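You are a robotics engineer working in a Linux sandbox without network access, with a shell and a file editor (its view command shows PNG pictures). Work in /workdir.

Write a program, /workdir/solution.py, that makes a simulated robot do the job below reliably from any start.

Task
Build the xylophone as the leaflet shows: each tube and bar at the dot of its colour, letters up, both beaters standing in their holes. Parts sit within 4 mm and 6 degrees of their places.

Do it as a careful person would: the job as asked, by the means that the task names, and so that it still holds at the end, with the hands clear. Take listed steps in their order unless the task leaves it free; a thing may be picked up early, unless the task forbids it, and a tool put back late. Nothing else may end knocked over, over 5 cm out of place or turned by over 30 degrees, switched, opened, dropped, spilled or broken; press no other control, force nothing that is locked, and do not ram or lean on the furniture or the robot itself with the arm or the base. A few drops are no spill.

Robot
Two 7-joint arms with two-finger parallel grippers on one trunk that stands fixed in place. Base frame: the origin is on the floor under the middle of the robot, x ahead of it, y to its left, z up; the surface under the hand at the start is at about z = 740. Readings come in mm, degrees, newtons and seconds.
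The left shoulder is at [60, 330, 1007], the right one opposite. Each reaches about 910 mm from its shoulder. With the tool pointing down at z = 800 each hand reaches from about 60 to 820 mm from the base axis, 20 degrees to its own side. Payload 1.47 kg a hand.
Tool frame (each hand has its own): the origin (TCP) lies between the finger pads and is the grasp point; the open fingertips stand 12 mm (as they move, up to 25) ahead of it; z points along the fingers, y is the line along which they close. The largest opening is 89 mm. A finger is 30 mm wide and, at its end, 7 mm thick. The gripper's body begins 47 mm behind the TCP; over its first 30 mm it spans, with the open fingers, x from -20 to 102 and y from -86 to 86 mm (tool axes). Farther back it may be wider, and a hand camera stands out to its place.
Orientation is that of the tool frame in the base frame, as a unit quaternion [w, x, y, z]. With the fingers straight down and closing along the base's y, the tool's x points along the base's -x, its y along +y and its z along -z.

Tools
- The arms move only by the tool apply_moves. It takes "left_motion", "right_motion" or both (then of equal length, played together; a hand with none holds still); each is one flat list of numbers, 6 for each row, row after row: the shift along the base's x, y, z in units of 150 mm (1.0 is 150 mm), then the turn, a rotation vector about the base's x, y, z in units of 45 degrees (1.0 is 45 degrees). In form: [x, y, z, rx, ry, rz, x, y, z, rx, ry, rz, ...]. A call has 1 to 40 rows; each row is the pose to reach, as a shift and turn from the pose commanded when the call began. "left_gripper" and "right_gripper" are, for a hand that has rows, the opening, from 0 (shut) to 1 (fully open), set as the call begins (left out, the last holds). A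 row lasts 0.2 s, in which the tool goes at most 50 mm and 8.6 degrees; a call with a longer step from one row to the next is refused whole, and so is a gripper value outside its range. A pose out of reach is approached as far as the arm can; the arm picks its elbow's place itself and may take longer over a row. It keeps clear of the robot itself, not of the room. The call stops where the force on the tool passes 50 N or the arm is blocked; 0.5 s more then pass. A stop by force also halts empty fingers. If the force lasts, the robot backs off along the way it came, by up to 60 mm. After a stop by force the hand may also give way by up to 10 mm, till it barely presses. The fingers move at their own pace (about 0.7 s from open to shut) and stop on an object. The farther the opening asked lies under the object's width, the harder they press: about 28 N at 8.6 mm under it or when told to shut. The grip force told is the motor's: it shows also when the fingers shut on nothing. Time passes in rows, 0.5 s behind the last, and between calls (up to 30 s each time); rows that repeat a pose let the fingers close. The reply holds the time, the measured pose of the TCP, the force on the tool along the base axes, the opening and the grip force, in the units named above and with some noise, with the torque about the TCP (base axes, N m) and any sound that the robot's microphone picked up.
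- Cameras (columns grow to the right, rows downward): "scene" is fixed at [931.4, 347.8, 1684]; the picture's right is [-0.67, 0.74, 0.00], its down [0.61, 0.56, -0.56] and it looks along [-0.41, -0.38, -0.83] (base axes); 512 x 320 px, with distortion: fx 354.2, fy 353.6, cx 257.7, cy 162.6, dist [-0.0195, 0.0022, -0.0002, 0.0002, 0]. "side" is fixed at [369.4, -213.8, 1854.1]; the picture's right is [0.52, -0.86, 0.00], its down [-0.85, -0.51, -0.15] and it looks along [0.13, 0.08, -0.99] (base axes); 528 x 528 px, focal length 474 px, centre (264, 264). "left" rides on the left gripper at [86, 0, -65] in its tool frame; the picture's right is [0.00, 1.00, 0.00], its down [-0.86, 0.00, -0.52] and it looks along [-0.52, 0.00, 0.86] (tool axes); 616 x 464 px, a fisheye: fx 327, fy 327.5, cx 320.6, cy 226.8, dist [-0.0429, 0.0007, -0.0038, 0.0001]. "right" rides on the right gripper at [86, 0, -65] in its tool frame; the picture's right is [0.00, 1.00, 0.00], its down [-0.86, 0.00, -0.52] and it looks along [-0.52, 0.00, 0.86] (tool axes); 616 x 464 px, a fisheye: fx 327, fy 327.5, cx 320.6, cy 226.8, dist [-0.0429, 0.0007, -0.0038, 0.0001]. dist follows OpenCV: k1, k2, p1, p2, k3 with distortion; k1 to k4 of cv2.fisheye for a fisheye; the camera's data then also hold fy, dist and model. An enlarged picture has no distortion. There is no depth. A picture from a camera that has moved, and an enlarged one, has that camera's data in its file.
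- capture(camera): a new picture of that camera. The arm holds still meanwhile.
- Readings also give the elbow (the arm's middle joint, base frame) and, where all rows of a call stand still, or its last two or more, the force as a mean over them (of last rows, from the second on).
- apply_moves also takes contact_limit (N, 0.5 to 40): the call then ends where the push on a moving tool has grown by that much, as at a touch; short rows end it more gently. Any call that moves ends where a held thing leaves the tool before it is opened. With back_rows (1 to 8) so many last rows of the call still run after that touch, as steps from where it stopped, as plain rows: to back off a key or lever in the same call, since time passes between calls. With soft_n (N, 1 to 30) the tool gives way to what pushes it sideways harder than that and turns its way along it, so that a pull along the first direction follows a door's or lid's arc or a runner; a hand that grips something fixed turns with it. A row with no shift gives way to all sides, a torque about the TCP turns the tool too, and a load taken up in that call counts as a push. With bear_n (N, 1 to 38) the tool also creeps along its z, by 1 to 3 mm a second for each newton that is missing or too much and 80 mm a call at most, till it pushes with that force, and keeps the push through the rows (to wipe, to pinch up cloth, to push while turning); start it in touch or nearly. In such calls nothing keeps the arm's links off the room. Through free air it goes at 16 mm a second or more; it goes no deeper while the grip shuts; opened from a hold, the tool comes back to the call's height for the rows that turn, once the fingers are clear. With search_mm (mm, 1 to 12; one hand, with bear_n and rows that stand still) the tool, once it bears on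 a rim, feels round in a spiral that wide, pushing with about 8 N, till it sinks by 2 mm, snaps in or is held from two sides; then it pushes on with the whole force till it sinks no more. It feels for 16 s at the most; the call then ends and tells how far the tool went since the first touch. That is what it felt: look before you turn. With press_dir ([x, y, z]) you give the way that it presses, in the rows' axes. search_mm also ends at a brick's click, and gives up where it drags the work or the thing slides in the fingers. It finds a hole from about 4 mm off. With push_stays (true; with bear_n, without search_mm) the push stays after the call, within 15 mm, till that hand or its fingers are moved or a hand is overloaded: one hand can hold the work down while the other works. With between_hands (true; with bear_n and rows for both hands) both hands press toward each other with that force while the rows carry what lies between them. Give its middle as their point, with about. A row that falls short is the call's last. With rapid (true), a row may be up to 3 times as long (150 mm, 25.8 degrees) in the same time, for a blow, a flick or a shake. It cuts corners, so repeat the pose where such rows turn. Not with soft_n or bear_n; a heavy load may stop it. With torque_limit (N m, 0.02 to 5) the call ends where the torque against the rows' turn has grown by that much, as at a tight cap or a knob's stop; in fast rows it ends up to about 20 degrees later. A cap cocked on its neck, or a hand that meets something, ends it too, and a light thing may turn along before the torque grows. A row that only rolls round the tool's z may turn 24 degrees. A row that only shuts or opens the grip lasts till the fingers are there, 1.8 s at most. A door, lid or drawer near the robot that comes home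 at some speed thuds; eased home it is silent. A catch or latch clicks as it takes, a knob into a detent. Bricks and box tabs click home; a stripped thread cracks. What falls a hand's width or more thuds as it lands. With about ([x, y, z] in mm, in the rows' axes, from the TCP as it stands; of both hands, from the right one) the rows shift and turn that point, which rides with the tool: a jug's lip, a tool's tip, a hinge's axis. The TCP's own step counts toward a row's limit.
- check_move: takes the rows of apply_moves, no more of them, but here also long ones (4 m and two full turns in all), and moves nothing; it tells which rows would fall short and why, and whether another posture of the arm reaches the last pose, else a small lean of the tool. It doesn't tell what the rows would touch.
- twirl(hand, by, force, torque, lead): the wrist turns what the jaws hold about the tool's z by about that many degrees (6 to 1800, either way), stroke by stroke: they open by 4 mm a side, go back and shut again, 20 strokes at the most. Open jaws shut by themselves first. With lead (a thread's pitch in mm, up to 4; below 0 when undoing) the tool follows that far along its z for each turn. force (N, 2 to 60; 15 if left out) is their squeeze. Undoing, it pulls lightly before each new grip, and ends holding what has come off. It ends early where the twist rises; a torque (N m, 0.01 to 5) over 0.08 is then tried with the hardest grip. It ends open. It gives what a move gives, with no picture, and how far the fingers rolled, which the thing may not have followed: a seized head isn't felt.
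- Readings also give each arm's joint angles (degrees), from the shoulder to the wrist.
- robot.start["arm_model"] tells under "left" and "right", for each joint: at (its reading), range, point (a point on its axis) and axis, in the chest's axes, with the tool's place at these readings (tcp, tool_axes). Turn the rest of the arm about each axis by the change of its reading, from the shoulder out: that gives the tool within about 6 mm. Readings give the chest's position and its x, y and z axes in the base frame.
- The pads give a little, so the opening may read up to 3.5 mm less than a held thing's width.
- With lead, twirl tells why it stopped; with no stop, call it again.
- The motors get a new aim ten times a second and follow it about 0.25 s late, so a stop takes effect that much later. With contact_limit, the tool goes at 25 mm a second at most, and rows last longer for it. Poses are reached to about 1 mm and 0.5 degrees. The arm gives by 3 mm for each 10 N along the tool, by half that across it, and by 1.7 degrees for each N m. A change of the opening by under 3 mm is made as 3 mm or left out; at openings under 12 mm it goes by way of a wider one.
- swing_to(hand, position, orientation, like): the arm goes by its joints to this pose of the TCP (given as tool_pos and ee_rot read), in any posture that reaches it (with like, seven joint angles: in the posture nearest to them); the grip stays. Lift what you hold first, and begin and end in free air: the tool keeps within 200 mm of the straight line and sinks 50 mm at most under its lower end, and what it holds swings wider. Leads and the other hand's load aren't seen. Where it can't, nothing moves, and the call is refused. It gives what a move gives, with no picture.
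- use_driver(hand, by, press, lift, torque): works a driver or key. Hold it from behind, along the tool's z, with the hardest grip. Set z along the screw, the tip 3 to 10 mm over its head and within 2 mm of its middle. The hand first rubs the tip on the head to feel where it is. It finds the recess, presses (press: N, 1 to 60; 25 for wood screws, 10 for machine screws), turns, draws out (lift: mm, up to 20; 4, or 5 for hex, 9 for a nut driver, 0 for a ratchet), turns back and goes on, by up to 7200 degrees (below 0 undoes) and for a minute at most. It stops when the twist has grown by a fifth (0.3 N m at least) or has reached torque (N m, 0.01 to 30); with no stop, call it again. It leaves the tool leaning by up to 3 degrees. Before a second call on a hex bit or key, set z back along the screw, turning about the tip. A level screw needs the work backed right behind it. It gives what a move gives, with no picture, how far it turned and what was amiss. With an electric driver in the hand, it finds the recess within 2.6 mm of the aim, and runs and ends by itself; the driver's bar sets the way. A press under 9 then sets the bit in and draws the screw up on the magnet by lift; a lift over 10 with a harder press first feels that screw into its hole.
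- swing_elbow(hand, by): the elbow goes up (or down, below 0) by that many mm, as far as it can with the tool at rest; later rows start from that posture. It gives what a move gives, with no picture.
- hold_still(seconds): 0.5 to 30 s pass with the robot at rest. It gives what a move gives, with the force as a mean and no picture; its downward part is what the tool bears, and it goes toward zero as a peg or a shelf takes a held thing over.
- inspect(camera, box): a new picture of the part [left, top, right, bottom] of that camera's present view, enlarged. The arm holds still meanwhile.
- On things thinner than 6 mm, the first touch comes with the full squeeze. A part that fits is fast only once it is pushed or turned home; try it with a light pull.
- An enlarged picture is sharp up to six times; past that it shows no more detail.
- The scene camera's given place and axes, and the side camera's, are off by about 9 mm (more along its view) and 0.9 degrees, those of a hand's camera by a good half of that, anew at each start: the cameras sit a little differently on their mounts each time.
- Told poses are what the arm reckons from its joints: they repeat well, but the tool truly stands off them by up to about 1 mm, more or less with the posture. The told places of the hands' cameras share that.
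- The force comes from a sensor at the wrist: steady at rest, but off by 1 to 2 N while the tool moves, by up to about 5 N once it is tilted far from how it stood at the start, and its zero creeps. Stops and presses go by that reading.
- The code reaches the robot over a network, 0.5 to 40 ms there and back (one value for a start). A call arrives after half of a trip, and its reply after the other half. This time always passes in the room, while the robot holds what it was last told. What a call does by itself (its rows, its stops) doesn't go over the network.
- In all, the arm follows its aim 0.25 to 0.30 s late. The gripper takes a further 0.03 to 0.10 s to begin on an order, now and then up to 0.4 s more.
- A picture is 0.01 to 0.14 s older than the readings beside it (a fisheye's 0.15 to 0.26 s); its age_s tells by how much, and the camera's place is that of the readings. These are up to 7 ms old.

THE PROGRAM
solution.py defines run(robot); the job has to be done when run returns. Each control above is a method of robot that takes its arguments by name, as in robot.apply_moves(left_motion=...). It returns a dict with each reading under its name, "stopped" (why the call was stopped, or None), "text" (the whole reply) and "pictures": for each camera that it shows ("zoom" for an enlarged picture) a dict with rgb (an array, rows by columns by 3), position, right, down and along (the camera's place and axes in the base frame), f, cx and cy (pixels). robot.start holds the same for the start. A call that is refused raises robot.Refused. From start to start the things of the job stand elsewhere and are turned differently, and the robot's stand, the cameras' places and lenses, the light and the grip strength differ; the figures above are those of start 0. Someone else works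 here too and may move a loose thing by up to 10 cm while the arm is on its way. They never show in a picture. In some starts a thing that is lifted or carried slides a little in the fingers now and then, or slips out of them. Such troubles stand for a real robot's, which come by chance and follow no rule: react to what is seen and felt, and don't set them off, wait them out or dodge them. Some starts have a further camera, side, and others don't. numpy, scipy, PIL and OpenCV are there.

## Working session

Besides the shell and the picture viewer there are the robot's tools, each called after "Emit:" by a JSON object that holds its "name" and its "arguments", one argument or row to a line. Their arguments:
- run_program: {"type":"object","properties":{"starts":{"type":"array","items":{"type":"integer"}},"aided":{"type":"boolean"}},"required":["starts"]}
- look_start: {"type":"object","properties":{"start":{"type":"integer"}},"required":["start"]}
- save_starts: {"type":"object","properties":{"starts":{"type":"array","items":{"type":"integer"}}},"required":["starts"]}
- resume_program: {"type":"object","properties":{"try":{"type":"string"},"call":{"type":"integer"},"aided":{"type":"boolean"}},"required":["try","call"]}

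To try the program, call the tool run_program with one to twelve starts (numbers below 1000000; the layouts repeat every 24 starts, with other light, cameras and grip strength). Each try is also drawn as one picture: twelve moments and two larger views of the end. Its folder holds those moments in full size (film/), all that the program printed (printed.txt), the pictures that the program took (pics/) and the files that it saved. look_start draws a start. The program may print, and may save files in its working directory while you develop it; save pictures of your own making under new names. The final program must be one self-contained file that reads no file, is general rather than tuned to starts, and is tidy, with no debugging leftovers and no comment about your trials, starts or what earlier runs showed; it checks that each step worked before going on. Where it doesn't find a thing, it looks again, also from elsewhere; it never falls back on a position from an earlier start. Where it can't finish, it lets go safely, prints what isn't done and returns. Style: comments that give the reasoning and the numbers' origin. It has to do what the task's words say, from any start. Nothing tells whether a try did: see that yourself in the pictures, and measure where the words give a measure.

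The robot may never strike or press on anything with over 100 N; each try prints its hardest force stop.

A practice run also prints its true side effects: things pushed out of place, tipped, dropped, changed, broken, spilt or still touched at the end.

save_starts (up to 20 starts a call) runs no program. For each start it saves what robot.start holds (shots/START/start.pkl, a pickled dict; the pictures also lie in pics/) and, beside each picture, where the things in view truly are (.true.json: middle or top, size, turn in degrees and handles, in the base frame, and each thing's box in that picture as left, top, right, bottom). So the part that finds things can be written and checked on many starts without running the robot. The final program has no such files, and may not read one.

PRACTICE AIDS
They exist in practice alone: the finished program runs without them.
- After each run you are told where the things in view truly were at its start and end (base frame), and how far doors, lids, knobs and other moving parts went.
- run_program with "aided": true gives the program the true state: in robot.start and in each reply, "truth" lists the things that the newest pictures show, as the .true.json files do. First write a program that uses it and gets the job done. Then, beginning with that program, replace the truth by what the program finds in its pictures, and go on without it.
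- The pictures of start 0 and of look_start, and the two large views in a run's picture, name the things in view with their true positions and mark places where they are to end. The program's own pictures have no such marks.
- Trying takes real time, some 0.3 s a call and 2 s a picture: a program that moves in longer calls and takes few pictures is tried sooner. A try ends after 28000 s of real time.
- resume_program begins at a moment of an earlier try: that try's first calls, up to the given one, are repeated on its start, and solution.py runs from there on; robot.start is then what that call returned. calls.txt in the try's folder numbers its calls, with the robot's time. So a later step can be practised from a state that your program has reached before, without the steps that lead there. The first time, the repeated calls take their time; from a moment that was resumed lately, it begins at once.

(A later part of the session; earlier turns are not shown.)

```bash
cd /workdir; cat src/a_head.py src/b_view.py
```

```text
"""Builds the xylophone in the leaflet's order: six tubes, six bars, two beaters.

Everything is found with the two hand cameras, by fitting the known shapes of the parts to
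the edges in a picture. Each camera's mount is first calibrated on the frame. For the tight
fits, the held part and the frame are measured in one and the same picture, so that errors of
the arm and of the camera's place cancel. Lengths are in mm, angles in degrees, and a pose is
a 4 x 4 matrix in the base frame unless said otherwise.
"""
import itertools

import cv2
import numpy as np
from scipy.optimize import least_squares
from scipy.spatial.transform import Rotation

# ---------------------------------------------------------------- geometry

X, Y, Z = np.eye(3)
inv = np.linalg.inv
norm = np.linalg.norm


def pose(position=(0, 0, 0), axes=np.eye(3)):
    T = np.eye(4)
    T[:3, :3], T[:3, 3] = axes, position
    return T


def turn(axis, degrees):
    return pose(axes=Rotation.from_rotvec(np.multiply(axis, degrees), degrees=True).as_matrix())


def apply(T, points):
    return np.asarray(points, float) @ T[:3, :3].T + T[:3, 3]


def unit(v):
    return v / np.maximum(norm(v, axis=-1, keepdims=True), 1e-9)


def nudge(T, d):
    """T shifted by d[:3] and turned about its own origin by d[3:], both in base axes."""
    return pose(T[:3, 3] + d[:3], turn(d[3:], 1)[:3, :3] @ T[:3, :3])


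def gap(A, B):
    """The d for which nudge(A, d) is B."""
    rotation = Rotation.from_matrix(B[:3, :3] @ A[:3, :3].T)
    return np.r_[B[:3, 3] - A[:3, 3], rotation.as_rotvec(degrees=True)]


def raised(T, height):
    return pose(Z * height) @ T


def heading(v):
    return np.degrees(np.arctan2(v[1], v[0]))


def angle(a, b):
    return np.degrees(np.arccos(np.clip(unit(a) @ unit(b), -1, 1)))


def wrap(degrees):
    return (degrees + 180) % 360 - 180


def ramp(x, low, high):
    """0 at low, 1 at high, straight between."""
    return np.clip((x - low) / (high - low), 0, 1)


def grid(*axes):
    return np.stack(np.meshgrid(*axes, indexing="ij"), -1).reshape(-1, len(axes)).astype(float)


class Solid:
    """A box, or a cylinder along its z, that can be hit or can hide what lies behind it."""

    def __init__(self, T, low, high, round_=False):
        self.T = T @ pose(np.add(low, high) / 2)
        self.half = np.abs(np.subtract(high, low)) / 2
        self.round = round_

    def local(self, points):
        return (points - self.T[:3, 3]) @ self.T[:3, :3]

    def distance(self, points):
        p = self.local(points)
        d = np.abs(p) - self.half
        if self.round:
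            d = np.stack([np.hypot(p[..., 0], p[..., 1]) - self.half[0], d[..., 2]], -1)
        return norm(np.maximum(d, 0), axis=-1) + np.minimum(d.max(-1), 0)

    def hides(self, eye, points, grow):
        """Whether the lines of sight pass through the solid, grown by so many mm."""
        start = self.local(eye)
        way = self.local(points) - start + 1e-9
        half = self.half + grow
        a, b = (-half - start) / way, (half - start) / way
        enter, leave = np.minimum(a, b), np.maximum(a, b)
        if self.round:
            square = (way[:, :2] ** 2).sum(1)
            middle = -way[:, :2] @ start[:2] / square
            spread = middle ** 2 - (start[:2] @ start[:2] - half[0] ** 2) / square
            spread = np.sign(spread) * np.sqrt(np.abs(spread))
            enter[:, :2], leave[:, :2] = (middle - spread)[:, None], (middle + spread)[:, None]
        return np.maximum(enter.max(1), 0) < np.minimum(leave.min(1), 1)

    def surface(self, step):
        counts = np.ceil(2 * self.half / step).astype(int) + 1
        p = grid(*(np.linspace(-1, 1, n) for n in counts))
        p = p[np.abs(p).max(1) > 0.999]
        if self.round:
            flat = p[:, :2]
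            p[:, :2] = unit(flat) * np.abs(flat).max(1, keepdims=True)
        return apply(self.T, p * self.half)


def cylinder(T, radius, z0, z1):
    return Solid(T, (-radius, -radius, z0), (radius, radius, z1), True)


def hidden(eye, points, solids, grow):
    out = np.zeros(len(points), bool)
    for solid in solids:
        out |= solid.hides(eye, points, grow)
    return out


def clearance(points, solids):
    """The least distance from the points (last two axes) to any of the solids."""
    least = np.full(points.shape[:-2], 1e3)
    for solid in solids:
        least = np.minimum(least, solid.distance(points).min(-1))
    return least


# ---------------------------------------------------------------- pictures

COLOURS = ("red", "orange", "yellow", "green", "blue", "purple")
# Middle and half-width of each paint's hue, and the saturation from which it begins to count
# and counts fully. Orange and yellow lie next to the wood, so they must be more saturated.
PAINT = {"red": (3, 15, 0.15, 0.35), "orange": (26, 13, 0.45, 0.62), "yellow": (51, 14, 0.22, 0.48),
         "green": (130, 40, 0.10, 0.25), "blue": (215, 20, 0.16, 0.32),
         "purple": (275, 28, 0.12, 0.28)}
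# What an edge looks like on the way out: any change, brighter, darker, or the paint ends.
ANY, BRIGHTER, DARKER, PAINT_ENDS = range(4)


class View:
    """One picture of a hand camera, with the camera's corrected place."""

    def __init__(self, picture, mount, white, screens=()):
        axes = np.stack([picture["right"], picture["down"], picture["along"]], 1)
        self.told = pose(picture["position"], Rotation.from_matrix(axes).as_matrix())
        self.focal = np.array([picture["f"], picture.get("fy", picture["f"])])
        self.centre = np.array([picture["cx"], picture["cy"]])
        self.fisheye = picture["dist"] if picture.get("model") == "fisheye" else None
        self.rgb = picture["rgb"].astype(np.float32) / 255 / np.float32(white)
        self.screens = list(screens)        # the own fingers, which hide a part of the picture
        self.maps = {}
        self.set_mount(mount)

    def set_mount(self, mount):
        self.T = self.told @ nudge(np.eye(4), mount)
        self.eye = self.T[:3, 3]

    def project(self, points):
        c = (points - self.eye) @ self.T[:3, :3]
        side = np.hypot(c[..., 0], c[..., 1]) + 1e-9
        theta = np.arctan2(side, c[..., 2])
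        if self.fisheye is None:
            radius = np.tan(np.minimum(theta, 1.4))
        else:
            radius = theta * np.polyval([*self.fisheye[::-1], 1], np.minimum(theta, 1.3) ** 2)
        return c[..., :2] * (radius / side)[..., None] * self.focal + self.centre

    def inside(self, uv, border=3):
        """In the picture, and in the circle that the fisheye lights (about 57 degrees)."""
        size = np.array(self.rgb.shape[1::-1])
        ok = ((uv > border) & (uv < size - 1 - border)).all(-1)
        if self.fisheye is not None:
            ok &= norm((uv - self.centre) / self.focal, axis=-1) < 0.96
        return ok

    def sees(self, points, screens=()):
        return (self.inside(self.project(points))
                & ~hidden(self.eye, points, [*self.screens, *screens], 2.0))

    def map(self, name):
        """A picture that tells, from 0 to 1, how much each pixel looks like the named stuff."""
        if name not in self.maps:
            if name == "tone":          # the root evens out the contrast of lit and shaded edges
                result = np.sqrt(self.rgb)
            elif name == "hsv":
                result = cv2.cvtColor(cv2.GaussianBlur(self.rgb, (0, 0), 0.8), cv2.COLOR_RGB2HSV)
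            else:
                hue, saturation, value = cv2.split(self.map("hsv"))
                bright = value / np.percentile(value, 80)
                if name == "dark":      # grey or black, and darker than what lies round it
                    against = value / (cv2.dilate(value, np.ones((61, 61))) + 0.02)
                    result = ramp(against, 0.68, 0.45) * ramp(saturation * against, 0.20, 0.10)
                elif name == "wood":    # pale where the light is strong, unlike the dark floor
                    result = (ramp(np.abs(hue - 38), 26, 16) * ramp(saturation, 0.06, 0.16)
                              * ramp(bright, 0.4, 0.65))
                    result = np.maximum(result, 0.7 * ramp(value, 0.90, 0.97))
                elif name == "white":
                    result = ramp(bright, 0.8, 1.1) * ramp(saturation, 0.40, 0.20)
                else:
                    middle, width, low, high = PAINT[name]
                    result = (ramp(np.abs(wrap(hue - middle)), width, width / 2)
                              * ramp(saturation, low, high) * ramp(bright, 0.08, 0.2))
            self.maps[name] = result.astype(np.float32)
        return self.maps[name]

    def sample(self, name, uv):
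        """The named map at pixels given as rows by columns by 2."""
        return cv2.remap(self.map(name), uv.astype(np.float32), None, cv2.INTER_LINEAR)

    def share(self, name, points, screens=()):
        """The mean of a map over those of the points that are in sight (0 if none is)."""
        points = points[self.sees(points, screens)]
        return float(self.sample(name, self.project(points)[None]).mean()) if len(points) else 0.0


def white_of(rgb):
    """The camera's colour cast, taken from the grey table and the white leaflet."""
    pixels = rgb.reshape(-1, 3)[::7].astype(float)
    white = np.ones(3)
    for tolerance in (0.3, 0.15, 0.1):
        high, low = (pixels / white).max(1), (pixels / white).min(1)
        grey = pixels[(high > 60) & (high < 235) & (high - low < tolerance * high)]
        if len(grey) > 100:
            white = np.median(grey / grey.mean(1, keepdims=True), 0)
    return white


# A model's edges are rows of: point, direction along the edge, direction outward, look.

def line(a, b, outward, look, step=5.0):
    a, b = np.asarray(a, float), np.asarray(b, float)
    n = max(2, int(norm(b - a) / step))
    points = a + (b - a) * ((np.arange(n) + 0.5) / n)[:, None]
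    return np.hstack([points, np.tile([*unit(b - a), *outward, look], (n, 1))])


def arc(centre, radius, look, n, middle=0.0, span=360.0):
    a = np.radians(middle + span * ((np.arange(n) + 0.5) / n - 0.5))
    outward = np.stack([np.cos(a), np.sin(a), np.zeros(n)], 1)
    return np.hstack([centre + radius * outward, np.cross(Z, outward), outward,
                      np.full((n, 1), look)])


def flanks(eye, radius, z0, z1, look, step=3.0):
    """The two lines along which the eye sees a cylinder about the z axis end."""
    spread = np.degrees(np.arccos(min(1.0, radius / norm(eye[:2]))))
    sides = [turn(Z, heading(eye) + s * spread)[:3, 0] for s in (1, -1)]
    return np.vstack([line(radius * n + Z * z0, radius * n + Z * z1, n, look, step) for n in sides])


def placed_edges(T, edges):
    turned = edges[:, 3:9].reshape(-1, 3) @ T[:3, :3].T
    return np.hstack([apply(T, edges[:, :3]), turned.reshape(-1, 6), edges[:, 9:]])


def match_edges(view, edges, paint, reach):
    """Looks across each model edge, reach pixels each way, for the step that suits it best.

    Returns the pixels found, the directions looked in, and how clear each step is (0 to 1).
    """
    points, look = edges[:, :3], edges[:, 9:]
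    uv = view.project(points)
    along = unit(view.project(points + 0.2 * edges[:, 3:6]) - uv)
    across = along[:, ::-1] * [1, -1]
    across *= np.where(((view.project(points + 0.2 * edges[:, 6:9]) - uv) * across).sum(1) < 0,
                       -1, 1)[:, None]
    steps = np.arange(-reach - 1, reach + 1.01, 0.5)
    ray = uv[:, None] + steps[None, :, None] * across[:, None]
    tone = sum(view.sample("tone", ray + k * along[:, None]) for k in (-1, 0, 1)) / 3
    change = tone[:, 4:] - tone[:, :-4]
    ray, steps = ray[:, 2:-2], steps[2:-2]
    strength = norm(change, axis=2)
    rises = change.sum(2) > 0
    suits = np.where(look == BRIGHTER, rises, np.where(look == DARKER, ~rises, 1.0))
    if paint:
        # Glare can bleach the paint, so a step without it still counts for a little.
        drop = (view.sample(paint, ray - 2.5 * across[:, None])
                - view.sample(paint, ray + 2.5 * across[:, None]))
        suits = np.where(look == PAINT_ENDS, np.clip(0.3 + drop, 0.05, 1), suits)
    peak = np.zeros(strength.shape, bool)
    peak[:, 1:-1] = (strength[:, 1:-1] >= strength[:, :-2]) & (strength[:, 1:-1] > strength[:, 2:])
    worth = peak * suits * strength / (strength + 0.12)
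    best = np.clip((worth * np.exp(-(steps / reach) ** 2)).argmax(1), 1, len(steps) - 2)
    rows = np.arange(len(best))
    a, b, c = (strength[rows, best + k] for k in (-1, 0, 1))
    offset = steps[best] + np.clip(0.25 * (a - c) / np.minimum(a - 2 * b + c, -1e-6), -0.5, 0.5)
    return uv + offset[:, None] * across, across, ramp(worth[rows, best], 0.04, 0.25)


class Fit:
    """A shape's pose, refined on the edges of one picture.

    slack holds how far the guess may be off (three shifts and three turns, along the given
    axes); reach is how far, in mm, the edges are looked for at first. support is the share of
    the visible edges that were found where the fitted shape puts them.
    """

    def __init__(self, view, shape, guess, slack, reach=4.0, screens=(), axes=np.eye(3)):
        self.view, self.T, self.support, self.count = view, guess, 0.0, 0
        prior = np.kron(np.eye(2), axes.T) / np.asarray(slack, float)[:, None]
        scale = view.focal[0] / norm(guess[:3, 3] - view.eye)
        for width in np.geomspace(max(3.0, reach * scale), 2.5, 6).round():
            local = shape.edges(apply(inv(self.T), view.eye))
            local = local[view.sees(apply(self.T, local[:, :3]), screens)]
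            if len(local) < 12:
                return
            self.points = local[:, :3]
            self.found, self.across, self.clear = match_edges(
                view, placed_edges(self.T, local), shape.paint, width)
            for _ in range(4):
                self.improve(guess, prior, width / 4)
        self.count = len(local)
        self.support = float((self.clear * (np.abs(self.misfit(self.T)) < 1.2)).mean())

    def misfit(self, T):
        return ((self.view.project(apply(T, self.points)) - self.found) * self.across).sum(1)

    def improve(self, guess, prior, outlier):
        """One Gauss-Newton step. Neighbouring samples err alike, hence a whole pixel as error."""
        error = self.misfit(self.T)
        slope = np.stack([self.misfit(nudge(self.T, d)) - error for d in np.eye(6) * 0.01], 1) * 100
        weight = np.sqrt(self.clear) / (1 + (error / outlier) ** 2)
        A = np.vstack([slope * weight[:, None], prior])
        b = np.r_[error * weight, prior @ gap(guess, self.T)]
        self.T = nudge(self.T, -np.linalg.lstsq(A, b, rcond=None)[0])


def scan(view, layers, centre, radius, yaws, cell, count=3):
    """Slides and turns a template over the picture, as seen from above.

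    A layer is (map's name, points, weight); the points' x and y count from the thing's origin
    and their z is the height in the room. Points out of sight score a fixed 0.3, so a thing
    that is partly hidden can still win. Returns the best places as (score, x, y, yaw).
    """
    n = int(radius / cell)
    pad = int(max(norm(points[:, :2], axis=1).max() for _, points, _ in layers) / cell) + 2
    ticks = np.arange(-n - pad, n + pad + 1) * cell
    plans, taps = {}, []
    for name, points, weight in layers:
        for point in points:
            key = (name, round(point[2]))
            if key not in plans:
                plane = grid(ticks + centre[0], ticks + centre[1], [key[1]])
                uv = view.project(plane).reshape(len(ticks), -1, 2)
                seen = view.sees(plane).reshape(len(ticks), -1)
                plan = np.where(seen, view.sample(name, uv), 0.3).astype(np.float32)
                plans[key] = cv2.GaussianBlur(plan, (0, 0), 0.6)
            taps.append((plans[key], point, np.float32(weight / len(points))))
    spots = np.array([point for _, point, _ in taps])
    size = 2 * n + 1
    scores = np.zeros((len(yaws), size, size), np.float32)
    for score, yaw in zip(scores, yaws):
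        cells = (apply(turn(Z, yaw), spots)[:, :2] / cell).round().astype(int) + pad
        for (plan, _, weight), (i, j) in zip(taps, cells):
            score += weight * plan[i:i + size, j:j + size]
    best = []
    for _ in range(count):
        k, i, j = np.unravel_index(scores.argmax(), scores.shape)
        best.append((float(scores[k, i, j]), centre[0] + (i - n) * cell, centre[1] + (j - n) * cell,
                     float(yaws[k])))
        near = int(15 / cell)
        alike = np.abs(wrap(np.asarray(yaws) - yaws[k])) < 25
        scores[alike, max(0, i - near):i + near + 1, max(0, j - near):j + near + 1] = -9
    return best
```

```bash
cd /workdir; cat src/c_frame.py src/d_parts.py src/e_arm.py
```

```text
# ---------------------------------------------------------------- the frame

# The sizes of the frame and the parts were measured in calibrated pictures of the hand cameras.
TABLE = 740.0
DECK = TABLE + 98.0


class Frame:
    """Origin: the middle of the deck's top; x runs from the red end to the beaters' block."""

    paint = None
    HALF_LENGTH, HALF_WIDTH = 170.0, 70.0
    SLOT_X = -138.0 + 46.0 * np.arange(6)
    PIN_Y = 53.0 - 2.8 * np.arange(6)           # the rails run through the pins
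    RAIL_TOP, FELT, PIN_TOP = 20.0, 2.0, 42.0
    HOLE_RADIUS, DOT_Y = 14.0, -64.5
    SOCKETS = np.array([[147.0, 35.0, 0.0], [147.0, -35.0, 0.0]])
    SOCKET_RADIUS = 4.2

    def __init__(self):
        self.T = None
        slope = heading([self.SLOT_X[5] - self.SLOT_X[0], self.PIN_Y[5] - self.PIN_Y[0]])
        self.rails = [pose((-24, s * 46.06, 0)) @ turn(Z, s * slope) for s in (1, -1)]

    def rail_solids(self, T):
        return [Solid(T @ rail, (-138, -5, 0), (138, 5, self.RAIL_TOP)) for rail in self.rails]

    def pin_solids(self, T, slots=range(6)):
        return [cylinder(T @ pose((self.SLOT_X[i], s * self.PIN_Y[i], 0)), 2, self.RAIL_TOP,
                         self.PIN_TOP) for i in slots for s in (1, -1)]

    def solids(self, T):
        body = Solid(T, (-self.HALF_LENGTH, -self.HALF_WIDTH, TABLE - DECK),
                     (self.HALF_LENGTH, self.HALF_WIDTH, 0))
        return [body, *self.rail_solids(T), *self.pin_solids(T)]

    def edges(self, eye):
        a, b = self.HALF_LENGTH, self.HALF_WIDTH
        flat = [line((-a, s * b, 0), (a, s * b, 0), s * Y, ANY) for s in (1, -1)]
        flat += [line((s * a, -b, 0), (s * a, b, 0), s * X, ANY) for s in (1, -1)]
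        flat += [arc(X * x, self.HOLE_RADIUS, BRIGHTER, 20) for x in self.SLOT_X]
        flat += [arc((x, self.DOT_Y, 0), 5, ANY, 8) for x in self.SLOT_X]
        flat += [arc(socket, self.SOCKET_RADIUS, BRIGHTER, 16) for socket in self.SOCKETS]
        flat += [line((-155, -58.8, 0), (114, -58.8, 0), Y, BRIGHTER),
                 line((115, -69, 0), (115, -60, 0), X, BRIGHTER, 2)]
        flat = np.vstack(flat)
        edges = [flat[~hidden(eye, flat[:, :3], self.rail_solids(np.eye(4)), 1.2)]]
        for rail in self.rails:
            seen_from = apply(inv(rail), eye)
            for out, a, b, step in ((Y, (-135, 5), (135, 5), 6), (-Y, (-135, -5), (135, -5), 6),
                                    (X, (138, -4), (138, 4), 2), (-X, (-138, -4), (-138, 4), 2)):
                # On the side that faces the eye, the dark felt ends at its lower edge.
                z = self.RAIL_TOP - self.FELT * ((seen_from - (*a, 0)) @ out > 0)
                edges.append(placed_edges(rail, line((*a, z), (*b, z), out, BRIGHTER, step)))
        return np.vstack(edges)

    def template(self, bars):
        """Wood with dark rails and a dark strip; bars are the slots whose bars lie on it."""
        def bare(points):
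            covered = (np.abs(points[:, :1] - self.SLOT_X[list(bars)]) < 20).any(1)
            return points[~covered] + Z * DECK

        wood = bare(np.vstack([grid(np.arange(-160, 115, 23), [-22, 22, 64], [0]),
                               grid([128, 145, 162], [-60, -15, 15, 60], [0])]))
        dark = bare(np.vstack([*(apply(rail, grid(np.arange(-135, 136, 11.5), [0], [self.RAIL_TOP]))
                                 for rail in self.rails),
                               grid(self.SLOT_X[:5] + 23, [self.DOT_Y], [0])]))
        around = bare(np.vstack([grid([-180, 180], [-50, 0, 50], [0]),
                                 grid(np.arange(-150, 160, 50), [-80, 80], [0])]))
        layers = [("wood", wood, 1.0), ("dark", dark, 1.0), ("wood", dark, -0.5),
                  ("wood", around, -0.3)]
        return layers + [(COLOURS[i], grid([self.SLOT_X[i] - 9, self.SLOT_X[i] + 9], [-60, -25, 25, 60],
                                           [DECK + 34]), 0.2) for i in bars]

    def dots_agree(self, view, T, screens):
        """Whether the dots in sight, two at least, show the colours that go with their slots."""
        screens = [*screens, *self.rail_solids(T), *self.pin_solids(T)]
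        votes = []
        for colour, x in zip(COLOURS, self.SLOT_X):
            spots = apply(T, grid([x - 1.5, x + 1.5], [self.DOT_Y - 1.5, self.DOT_Y + 1.5], [0]))
            if view.sees(spots, screens).any():
                votes.append(max(COLOURS, key=lambda c: view.share(c, spots, screens)) == colour)
        return sum(votes) >= 2 and np.mean(votes) > 0.6


def calibrate(fits):
    """The camera's mount error and the frame's pose, from fits of the frame seen from all round.

    Returns both and the median misfit, in pixels, of the picture that agrees least.
    """
    first = fits[0].T

    def frame_pose(x):
        return pose(x[6:9]) @ turn(Z, x[9])

    def misfits(x):
        for fit in fits:
            fit.view.set_mount(x[:6])
        return [(fit.misfit(frame_pose(x)) * fit.clear)[used] for fit, used in zip(fits, good)]

    def residuals(x):
        # The mount is good to about 6 mm and 0.6 degrees, the table's height to about 1 mm.
        return np.concatenate([*misfits(x), x[:3] / 6, x[3:6] * 3, [(x[8] - DECK) * 3]])

    good = [(np.abs(fit.misfit(fit.T)) < 1.5) & (fit.clear > 0.2) for fit in fits]
    x = np.r_[np.zeros(6), first[:2, 3], DECK, heading(first[:3, 0])]
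    x = least_squares(residuals, x).x
    x = least_squares(residuals, x, loss="soft_l1").x
    return x[:6], frame_pose(x), max(np.median(np.abs(m)) for m in misfits(x))


# ---------------------------------------------------------------- the parts

def ring(radius, z, n=12):
    return arc(Z * z, radius, ANY, n)[:, :3]


def rim(eye, radius, z, face, n):
    """The edge where a cylinder about z meets its end face, which looks up (1) or down (-1)."""
    edges = arc(Z * z, radius, PAINT_ENDS, n)
    to_eye = eye - edges[:, :3]
    wall_seen, face_seen = (to_eye * edges[:, 6:9]).sum(1) > 0, to_eye[:, 2] * face > 0
    edges[wall_seen & face_seen, 9] = ANY
    edges[wall_seen != face_seen, 8] = face
    return edges[wall_seen | face_seen]


class Part:
    """What tubes, bars and beaters have in common.

    T is the pose last seen, None if unknown; the part's z points up when it is built in.
    rests(level) lists the ways it can rest on a level surface, the most useful first, each as
    its pose at x = y = yaw = 0. grips() lists ways to hold it, as (its pose in the tool's
    frame, cost). A turn by any of its spins about its z changes nothing.
    """

    T = None
    seated = False
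    spins = range(0, 360, 15)

    def template(self, rest):
        """Its stuff where it shows from above, and none of it round about."""
        on, off = self.outline(rest)
        return [(self.stuff, apply(rest, on), 1.0), (self.stuff, apply(rest, off), -0.7)]

    def likeness(self, view, T, screens):
        """How much its surface, as far as it is in sight, looks like its stuff."""
        skin = self.skin(apply(inv(T), view.eye))
        skin = apply(T, skin[~hidden(apply(inv(T), view.eye), skin, self.solids(np.eye(4)), -0.5)])
        own = view.share(self.stuff, skin, screens)
        return own - max(view.share(c, skin, screens) for c in COLOURS if c != self.stuff)


class Tube(Part):
    """Origin: the middle of its open top. It hangs in its hole by the collar."""

    LENGTHS = (86.0, 77.0, 68.0, 57.0, 51.0, 43.0)
    COLLAR, COLLAR_HEIGHT, BODY, BORE = 16.5, 13.5, 13.25, 11.4     # radii, but for the height
    width = 33.0

    def __init__(self, slot):
        self.slot, self.length = slot, self.LENGTHS[slot]
        self.paint = self.stuff = COLOURS[slot]
        self.name = f"{self.paint} tube"
        self.place = pose((Frame.SLOT_X[slot], 0, self.COLLAR_HEIGHT))
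        self.travel = self.length - self.COLLAR_HEIGHT      # from first touch to home
        self.leads = np.array([[0, 0, -self.length]])       # the points that enter first

    def solids(self, T):
        return [cylinder(T, self.COLLAR, -self.COLLAR_HEIGHT, 0),
                cylinder(T, self.BODY, -self.length, -self.COLLAR_HEIGHT)]

    def edges(self, eye):
        edges = [rim(eye, self.COLLAR, 0, 1, 48), rim(eye, self.BODY, -self.length, -1, 48),
                 flanks(eye, self.COLLAR, -self.COLLAR_HEIGHT, 0, PAINT_ENDS),
                 flanks(eye, self.BODY, -self.length, -self.COLLAR_HEIGHT, PAINT_ENDS, 2.5)]
        if eye[2] > 0.15 * norm(eye):
            edges.append(arc(0 * Z, self.BORE, BRIGHTER, 36))
        edges = np.vstack(edges)
        return edges[~hidden(eye, edges[:, :3] + edges[:, 6:9] * 0.5, self.solids(np.eye(4)), -0.1)]

    def skin(self, eye):
        return np.vstack([ring(14, 0), ring(self.COLLAR, -7), ring(self.BODY, -self.length / 2 - 5),
                          ring(self.BODY, 6 - self.length)])

    def outline(self, rest):
        if rest[2, 2] > 0.5:
            return ring(14, 0), np.vstack([ring(21, 0), ring(5, 0, 4)])
        if rest[2, 2] < -0.5:
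            return np.vstack([ring(9, -self.length), ring(14, -7)]), ring(22, -self.length)
        z = np.linspace(-self.length + 4, -4, 6)
        return (np.vstack([grid([0], [-9, 0, 9], z), grid([0], [-15, 15], [-4, -9])]),
                np.vstack([grid([0], [-21, 21], z), grid([0], [-17, 17], z[:2]),
                           grid([0], [-8, 0, 8], [7, -self.length - 7])]))

    def rests(self, level):
        slant = np.degrees((self.COLLAR - self.BODY) / self.travel)
        return [pose(Z * (level + self.length)),
                pose((self.length / 2, 0, level + self.COLLAR + 1)) @ turn(Y, 90 - slant),
                pose(Z * level) @ turn(X, 180)]

    def grips(self):
        # By the collar, at the pads' ends. Steep tilts serve for a tube that lies or is upended.
        grips = [(pose(Z * z) @ inv(tool_axes(0, tilt)), cost) for tilt, z, cost in
                 ((31, 14, 0), (40, 14, 0.3), (22, 13, 0.3), (48, 15, 1), (10, 12, 1.2),
                  (62, 15, 2.5), (72, 15, 3), (90, 15, 6))]
        body = pose(Z * (self.length - 9))
        return grips + [(pose(Z * 15) @ inv(tool_axes(0, tilt)) @ body, 8) for tilt in (115, 135)]


class Bar(Part):
    """Origin: the middle of the face with the letter; y runs along the bar."""

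    LENGTHS = (190.0, 179.0, 169.0, 155.0, 147.0, 134.0)
    THICK, HOLE = 14.0, 3.6
    width = 32.0
    spins = (0, 180)
    travel = Frame.PIN_TOP - Frame.RAIL_TOP

    def __init__(self, slot):
        self.slot, self.length = slot, self.LENGTHS[slot]
        self.paint = self.stuff = COLOURS[slot]
        self.name = f"{self.paint} bar"
        self.place = pose((Frame.SLOT_X[slot], 0, Frame.RAIL_TOP + self.THICK))
        self.leads = grid([0], Frame.PIN_Y[slot] * np.array([1, -1]), [-self.THICK])
        self.middle = -Z * self.THICK / 2
        self.half = np.array([self.width, self.length, self.THICK]) / 2

    def solids(self, T):
        return [Solid(T, self.middle - self.half, self.middle + self.half)]

    def edges(self, eye):
        faces = [s * axis for axis in (X, Y, Z) for s in (1, -1)]
        # How wide each face looks, in mm. The far edge of a mere sliver can't be told apart.
        shown = [(unit(eye - self.middle - n * self.half) @ n) * (self.width if n[2] else self.THICK)
                 for n in faces]
        edges = []
        for (a, wide_a), (b, wide_b) in itertools.combinations(zip(faces, shown), 2):
            if a @ b == 0 and max(wide_a, wide_b) > 4:
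                corner, along = self.middle + (a + b) * self.half, np.cross(a, b) * self.half
                if min(wide_a, wide_b) > 0:
                    outward, look = (b if wide_a > wide_b else a), ANY
                else:
                    outward, look = a + b, PAINT_ENDS
                edges.append(line(corner - along * 0.95, corner + along * 0.95, outward, look,
                                  4 if along[1] else 2.5))
        for z, wide in ((0, shown[4]), (-self.THICK, shown[5])):
            if wide > 8:
                edges += [arc((0, y, z), self.HOLE, BRIGHTER, 14) for y in self.leads[:, 1]]
        return np.vstack(edges)

    def skin(self, eye):
        y = np.array([-0.45, -0.36, -0.17, 0.17, 0.36, 0.45]) * self.length
        return np.vstack([grid([-10, 10], y, [0, -self.THICK]), grid([-16, 16], y[::2], [-7])])

    def outline(self, rest):
        y = np.array([-0.46, -0.36, -0.17, 0.17, 0.36, 0.46]) * self.length
        ends = np.array([-1, 1]) * (self.length / 2 + 8)
        if abs(rest[2, 2]) > 0.5:
            return (grid([-11, 11], y, [0]),
                    np.vstack([grid([-24, 24], y, [0]), grid([-10, 0, 10], ends, [0])]))
        return (grid([16], y, [-4, -10]),
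                np.vstack([grid([16], y, [8, -22]), grid([16], ends, [-4, -7, -10])]))

    def rests(self, level):
        return [pose(Z * (level + self.THICK)), pose((-7, 0, level + 16)) @ turn(Y, -90)]

    def letter_shows(self, view, T, z, screens):
        """Whether the face at z, by its middle, has marks much paler than its paint."""
        centre = apply(T, grid(np.arange(-7, 8), np.arange(-7, 8), [z]))
        centre = centre[view.sees(centre, screens)]
        if len(centre) < 120:
            return None
        saturation = view.sample("hsv", view.project(centre)[None])[0, :, 1]
        return bool(np.percentile(saturation, 6) < 0.65 * np.percentile(saturation, 85))

    def grips(self):
        # Across its width, tilted along it. A lean across it gains reach; the pads then pinch
        # two opposite edges, and friction keeps the bar from rolling.
        grips = []
        for tilt, lean, depth, along in itertools.product(
                (31, 44, 16, 0), (0, 6, -6, 12, -12, 18, -18, 24, -24), (14, 10), (0, -22, 22)):
            # depth: how far the fingers' lowest corner goes below the bar's top, at no lean
            sine, cosine = np.sin(np.radians(tilt)), np.cos(np.radians(tilt))
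            hand = (pose(self.middle + Y * along) @ turn(Z, 90) @ turn(X, lean)
                    @ pose(Z * (7 - depth + 15 * sine + fingertip(self.width) * cosine))
                    @ pose(-X * 14 * sine) @ tool_axes(0, tilt))
            cost = abs(tilt - 31) / 30 + abs(lean) / 5 + (14 - depth) / 4 + abs(along) / 40
            grips.append((inv(hand), cost))
        return grips


class Beater(Part):
    """Origin: the middle of its ball."""

    BALL, SHAFT, length = 12.0, 3.5, 173.0          # two radii, and from the origin to the tip
    width = 24.0
    travel = 40.0
    paint, stuff = None, "dark"

    def __init__(self, slot):
        self.slot, self.name = slot, f"beater {slot + 1}"
        self.place = pose(Frame.SOCKETS[slot] + Z * (self.length - self.travel))
        self.leads = np.array([[0, 0, -self.length]])

    def solids(self, T):
        return [cylinder(T, self.BALL, -8, 8), cylinder(T, 9, -self.BALL, self.BALL),
                cylinder(T, self.SHAFT, -self.length, -self.BALL)]

    def facing(self, eye):
        return turn(Z, heading(eye)) @ turn(Y, angle(Z, eye))

    def edges(self, eye):
        seen = self.BALL / norm(eye)
        ball = arc(Z * self.BALL * seen, self.BALL * np.sqrt(1 - seen ** 2), BRIGHTER, 40)
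        shaft = np.vstack([flanks(eye, self.SHAFT, -self.length, -self.BALL, ANY, 4),
                           arc(-Z * self.length, self.SHAFT, ANY, 10, heading(eye), 130)])
        shaft[-10:, 8] = -1
        shaft = shaft[np.cos(np.arcsin(1.1 * seen)) > unit(shaft[:, :3] - eye) @ unit(-eye)]
        return np.vstack([placed_edges(self.facing(eye), ball), shaft])

    def skin(self, eye):
        return apply(self.facing(eye), ring(9, 8)) * 1.3

    def outline(self, rest):
        level = pose(axes=rest[:3, :3].T)
        return apply(level, np.vstack([ring(9, 0), ring(4, 0, 4)])), apply(level, ring(17, 0))

    def template(self, rest):
        layers = super().template(rest)
        if rest[2, 2] < 0.5:
            z = np.arange(-20, -self.length, -15)
            layers += [("orange", apply(rest, grid([0], [0], z)), 1.0),
                       ("orange", apply(rest, grid([0], [-8, 8], z)), -1.0)]
        return layers

    def rests(self, level):
        return [pose(Z * (level + self.length)), pose(Z * (level + self.BALL)) @ turn(Y, 87.2)]

    def grips(self):
        # By the ball. At tilts of 35 to 60 degrees it would hide the tip from the camera.
        return [(pose(Z * z) @ inv(tool_axes(0, tilt)), cost) for tilt, z, cost in
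                ((24, 12, 0), (31, 12, 0.3), (12, 12, 0.6), (68, 13, 2), (72, 17, 3))]


def recognise(view, part, rest, centre, radius, screens):
    """Fits of the part, resting that way near the centre, each with a mark from 0 to 1."""
    upright = isinstance(part, Bar) is False and abs(rest[2, 2]) > 0.9
    yaws = [0] if upright else np.arange(0, 180 if isinstance(part, Bar) else 360, 6)
    marked = []
    for score, x, y, yaw in scan(view, part.template(rest), centre, radius, yaws, 2.5 if upright else 3, 4):
        if score > 0.25:
            guess = pose((x, y, 0)) @ turn(Z, yaw) @ rest
            slack = [8, 8, 6, 2, 2, 2] if upright else [8, 8, 8, 12, 12, 8]
            fit = Fit(view, part, guess, slack, 5, screens)
            fit = Fit(view, part, fit.T, slack, 2.5, screens)
            marked.append((fit.support, part.likeness(view, fit.T, screens), score, fit))
    return marked


# ---------------------------------------------------------------- the hand

CAMERA = np.array([86.0, 0.0, -65.0])       # in the tool's frame
SIGHT = np.array([-0.517, 0.0, 0.856])
OPEN = 89.0


def fingertip(width):
    """How far the tips stand ahead of the TCP: they swing on 55 mm links, from 12 to 25 mm."""
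    return np.sqrt(55.0 ** 2 - (width / 2 - 9) ** 2) - 30.0


def finger_solids(T, width):
    """Pad, backing plate, knuckle and outer link of both fingers, as seen from the side."""
    tip, inner = fingertip(width), width / 2
    solids = []
    for s in (1, -1):
        solids += [Solid(T, (-15, s * inner, tip - 38), (15, s * (inner + 7), tip)),
                   Solid(T, (-12, s * (inner + 7), tip - 40), (12, s * (inner + 13), tip - 7)),
                   Solid(T, (-18, s * (inner + 2), -47), (18, s * (inner + 20), tip - 38)),
                   Solid(T, (-14, s * (inner + 20), -75), (14, s * (inner + 43), tip - 50))]
    return solids


def body_solids(T):
    """The gripper's body, the camera on its bracket and the wrist."""
    return [Solid(T, (-22, -52, -77), (22, 52, -47)), Solid(T, (-40, -56, -160), (40, 56, -77)),
            Solid(T, (40, -25, -110), (104, 25, -47)), cylinder(T, 55, -300, -160)]


def tool_axes(azimuth, tilt, lean=0.0):
    """Fingers down, camera on the azimuth's side; the fingers then tilted toward that side
    (at 31 degrees the camera looks straight down) and leaned across it."""
    return turn(Z, azimuth) @ turn(X, lean) @ turn(Y, -tilt) @ turn(X, 180)
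```

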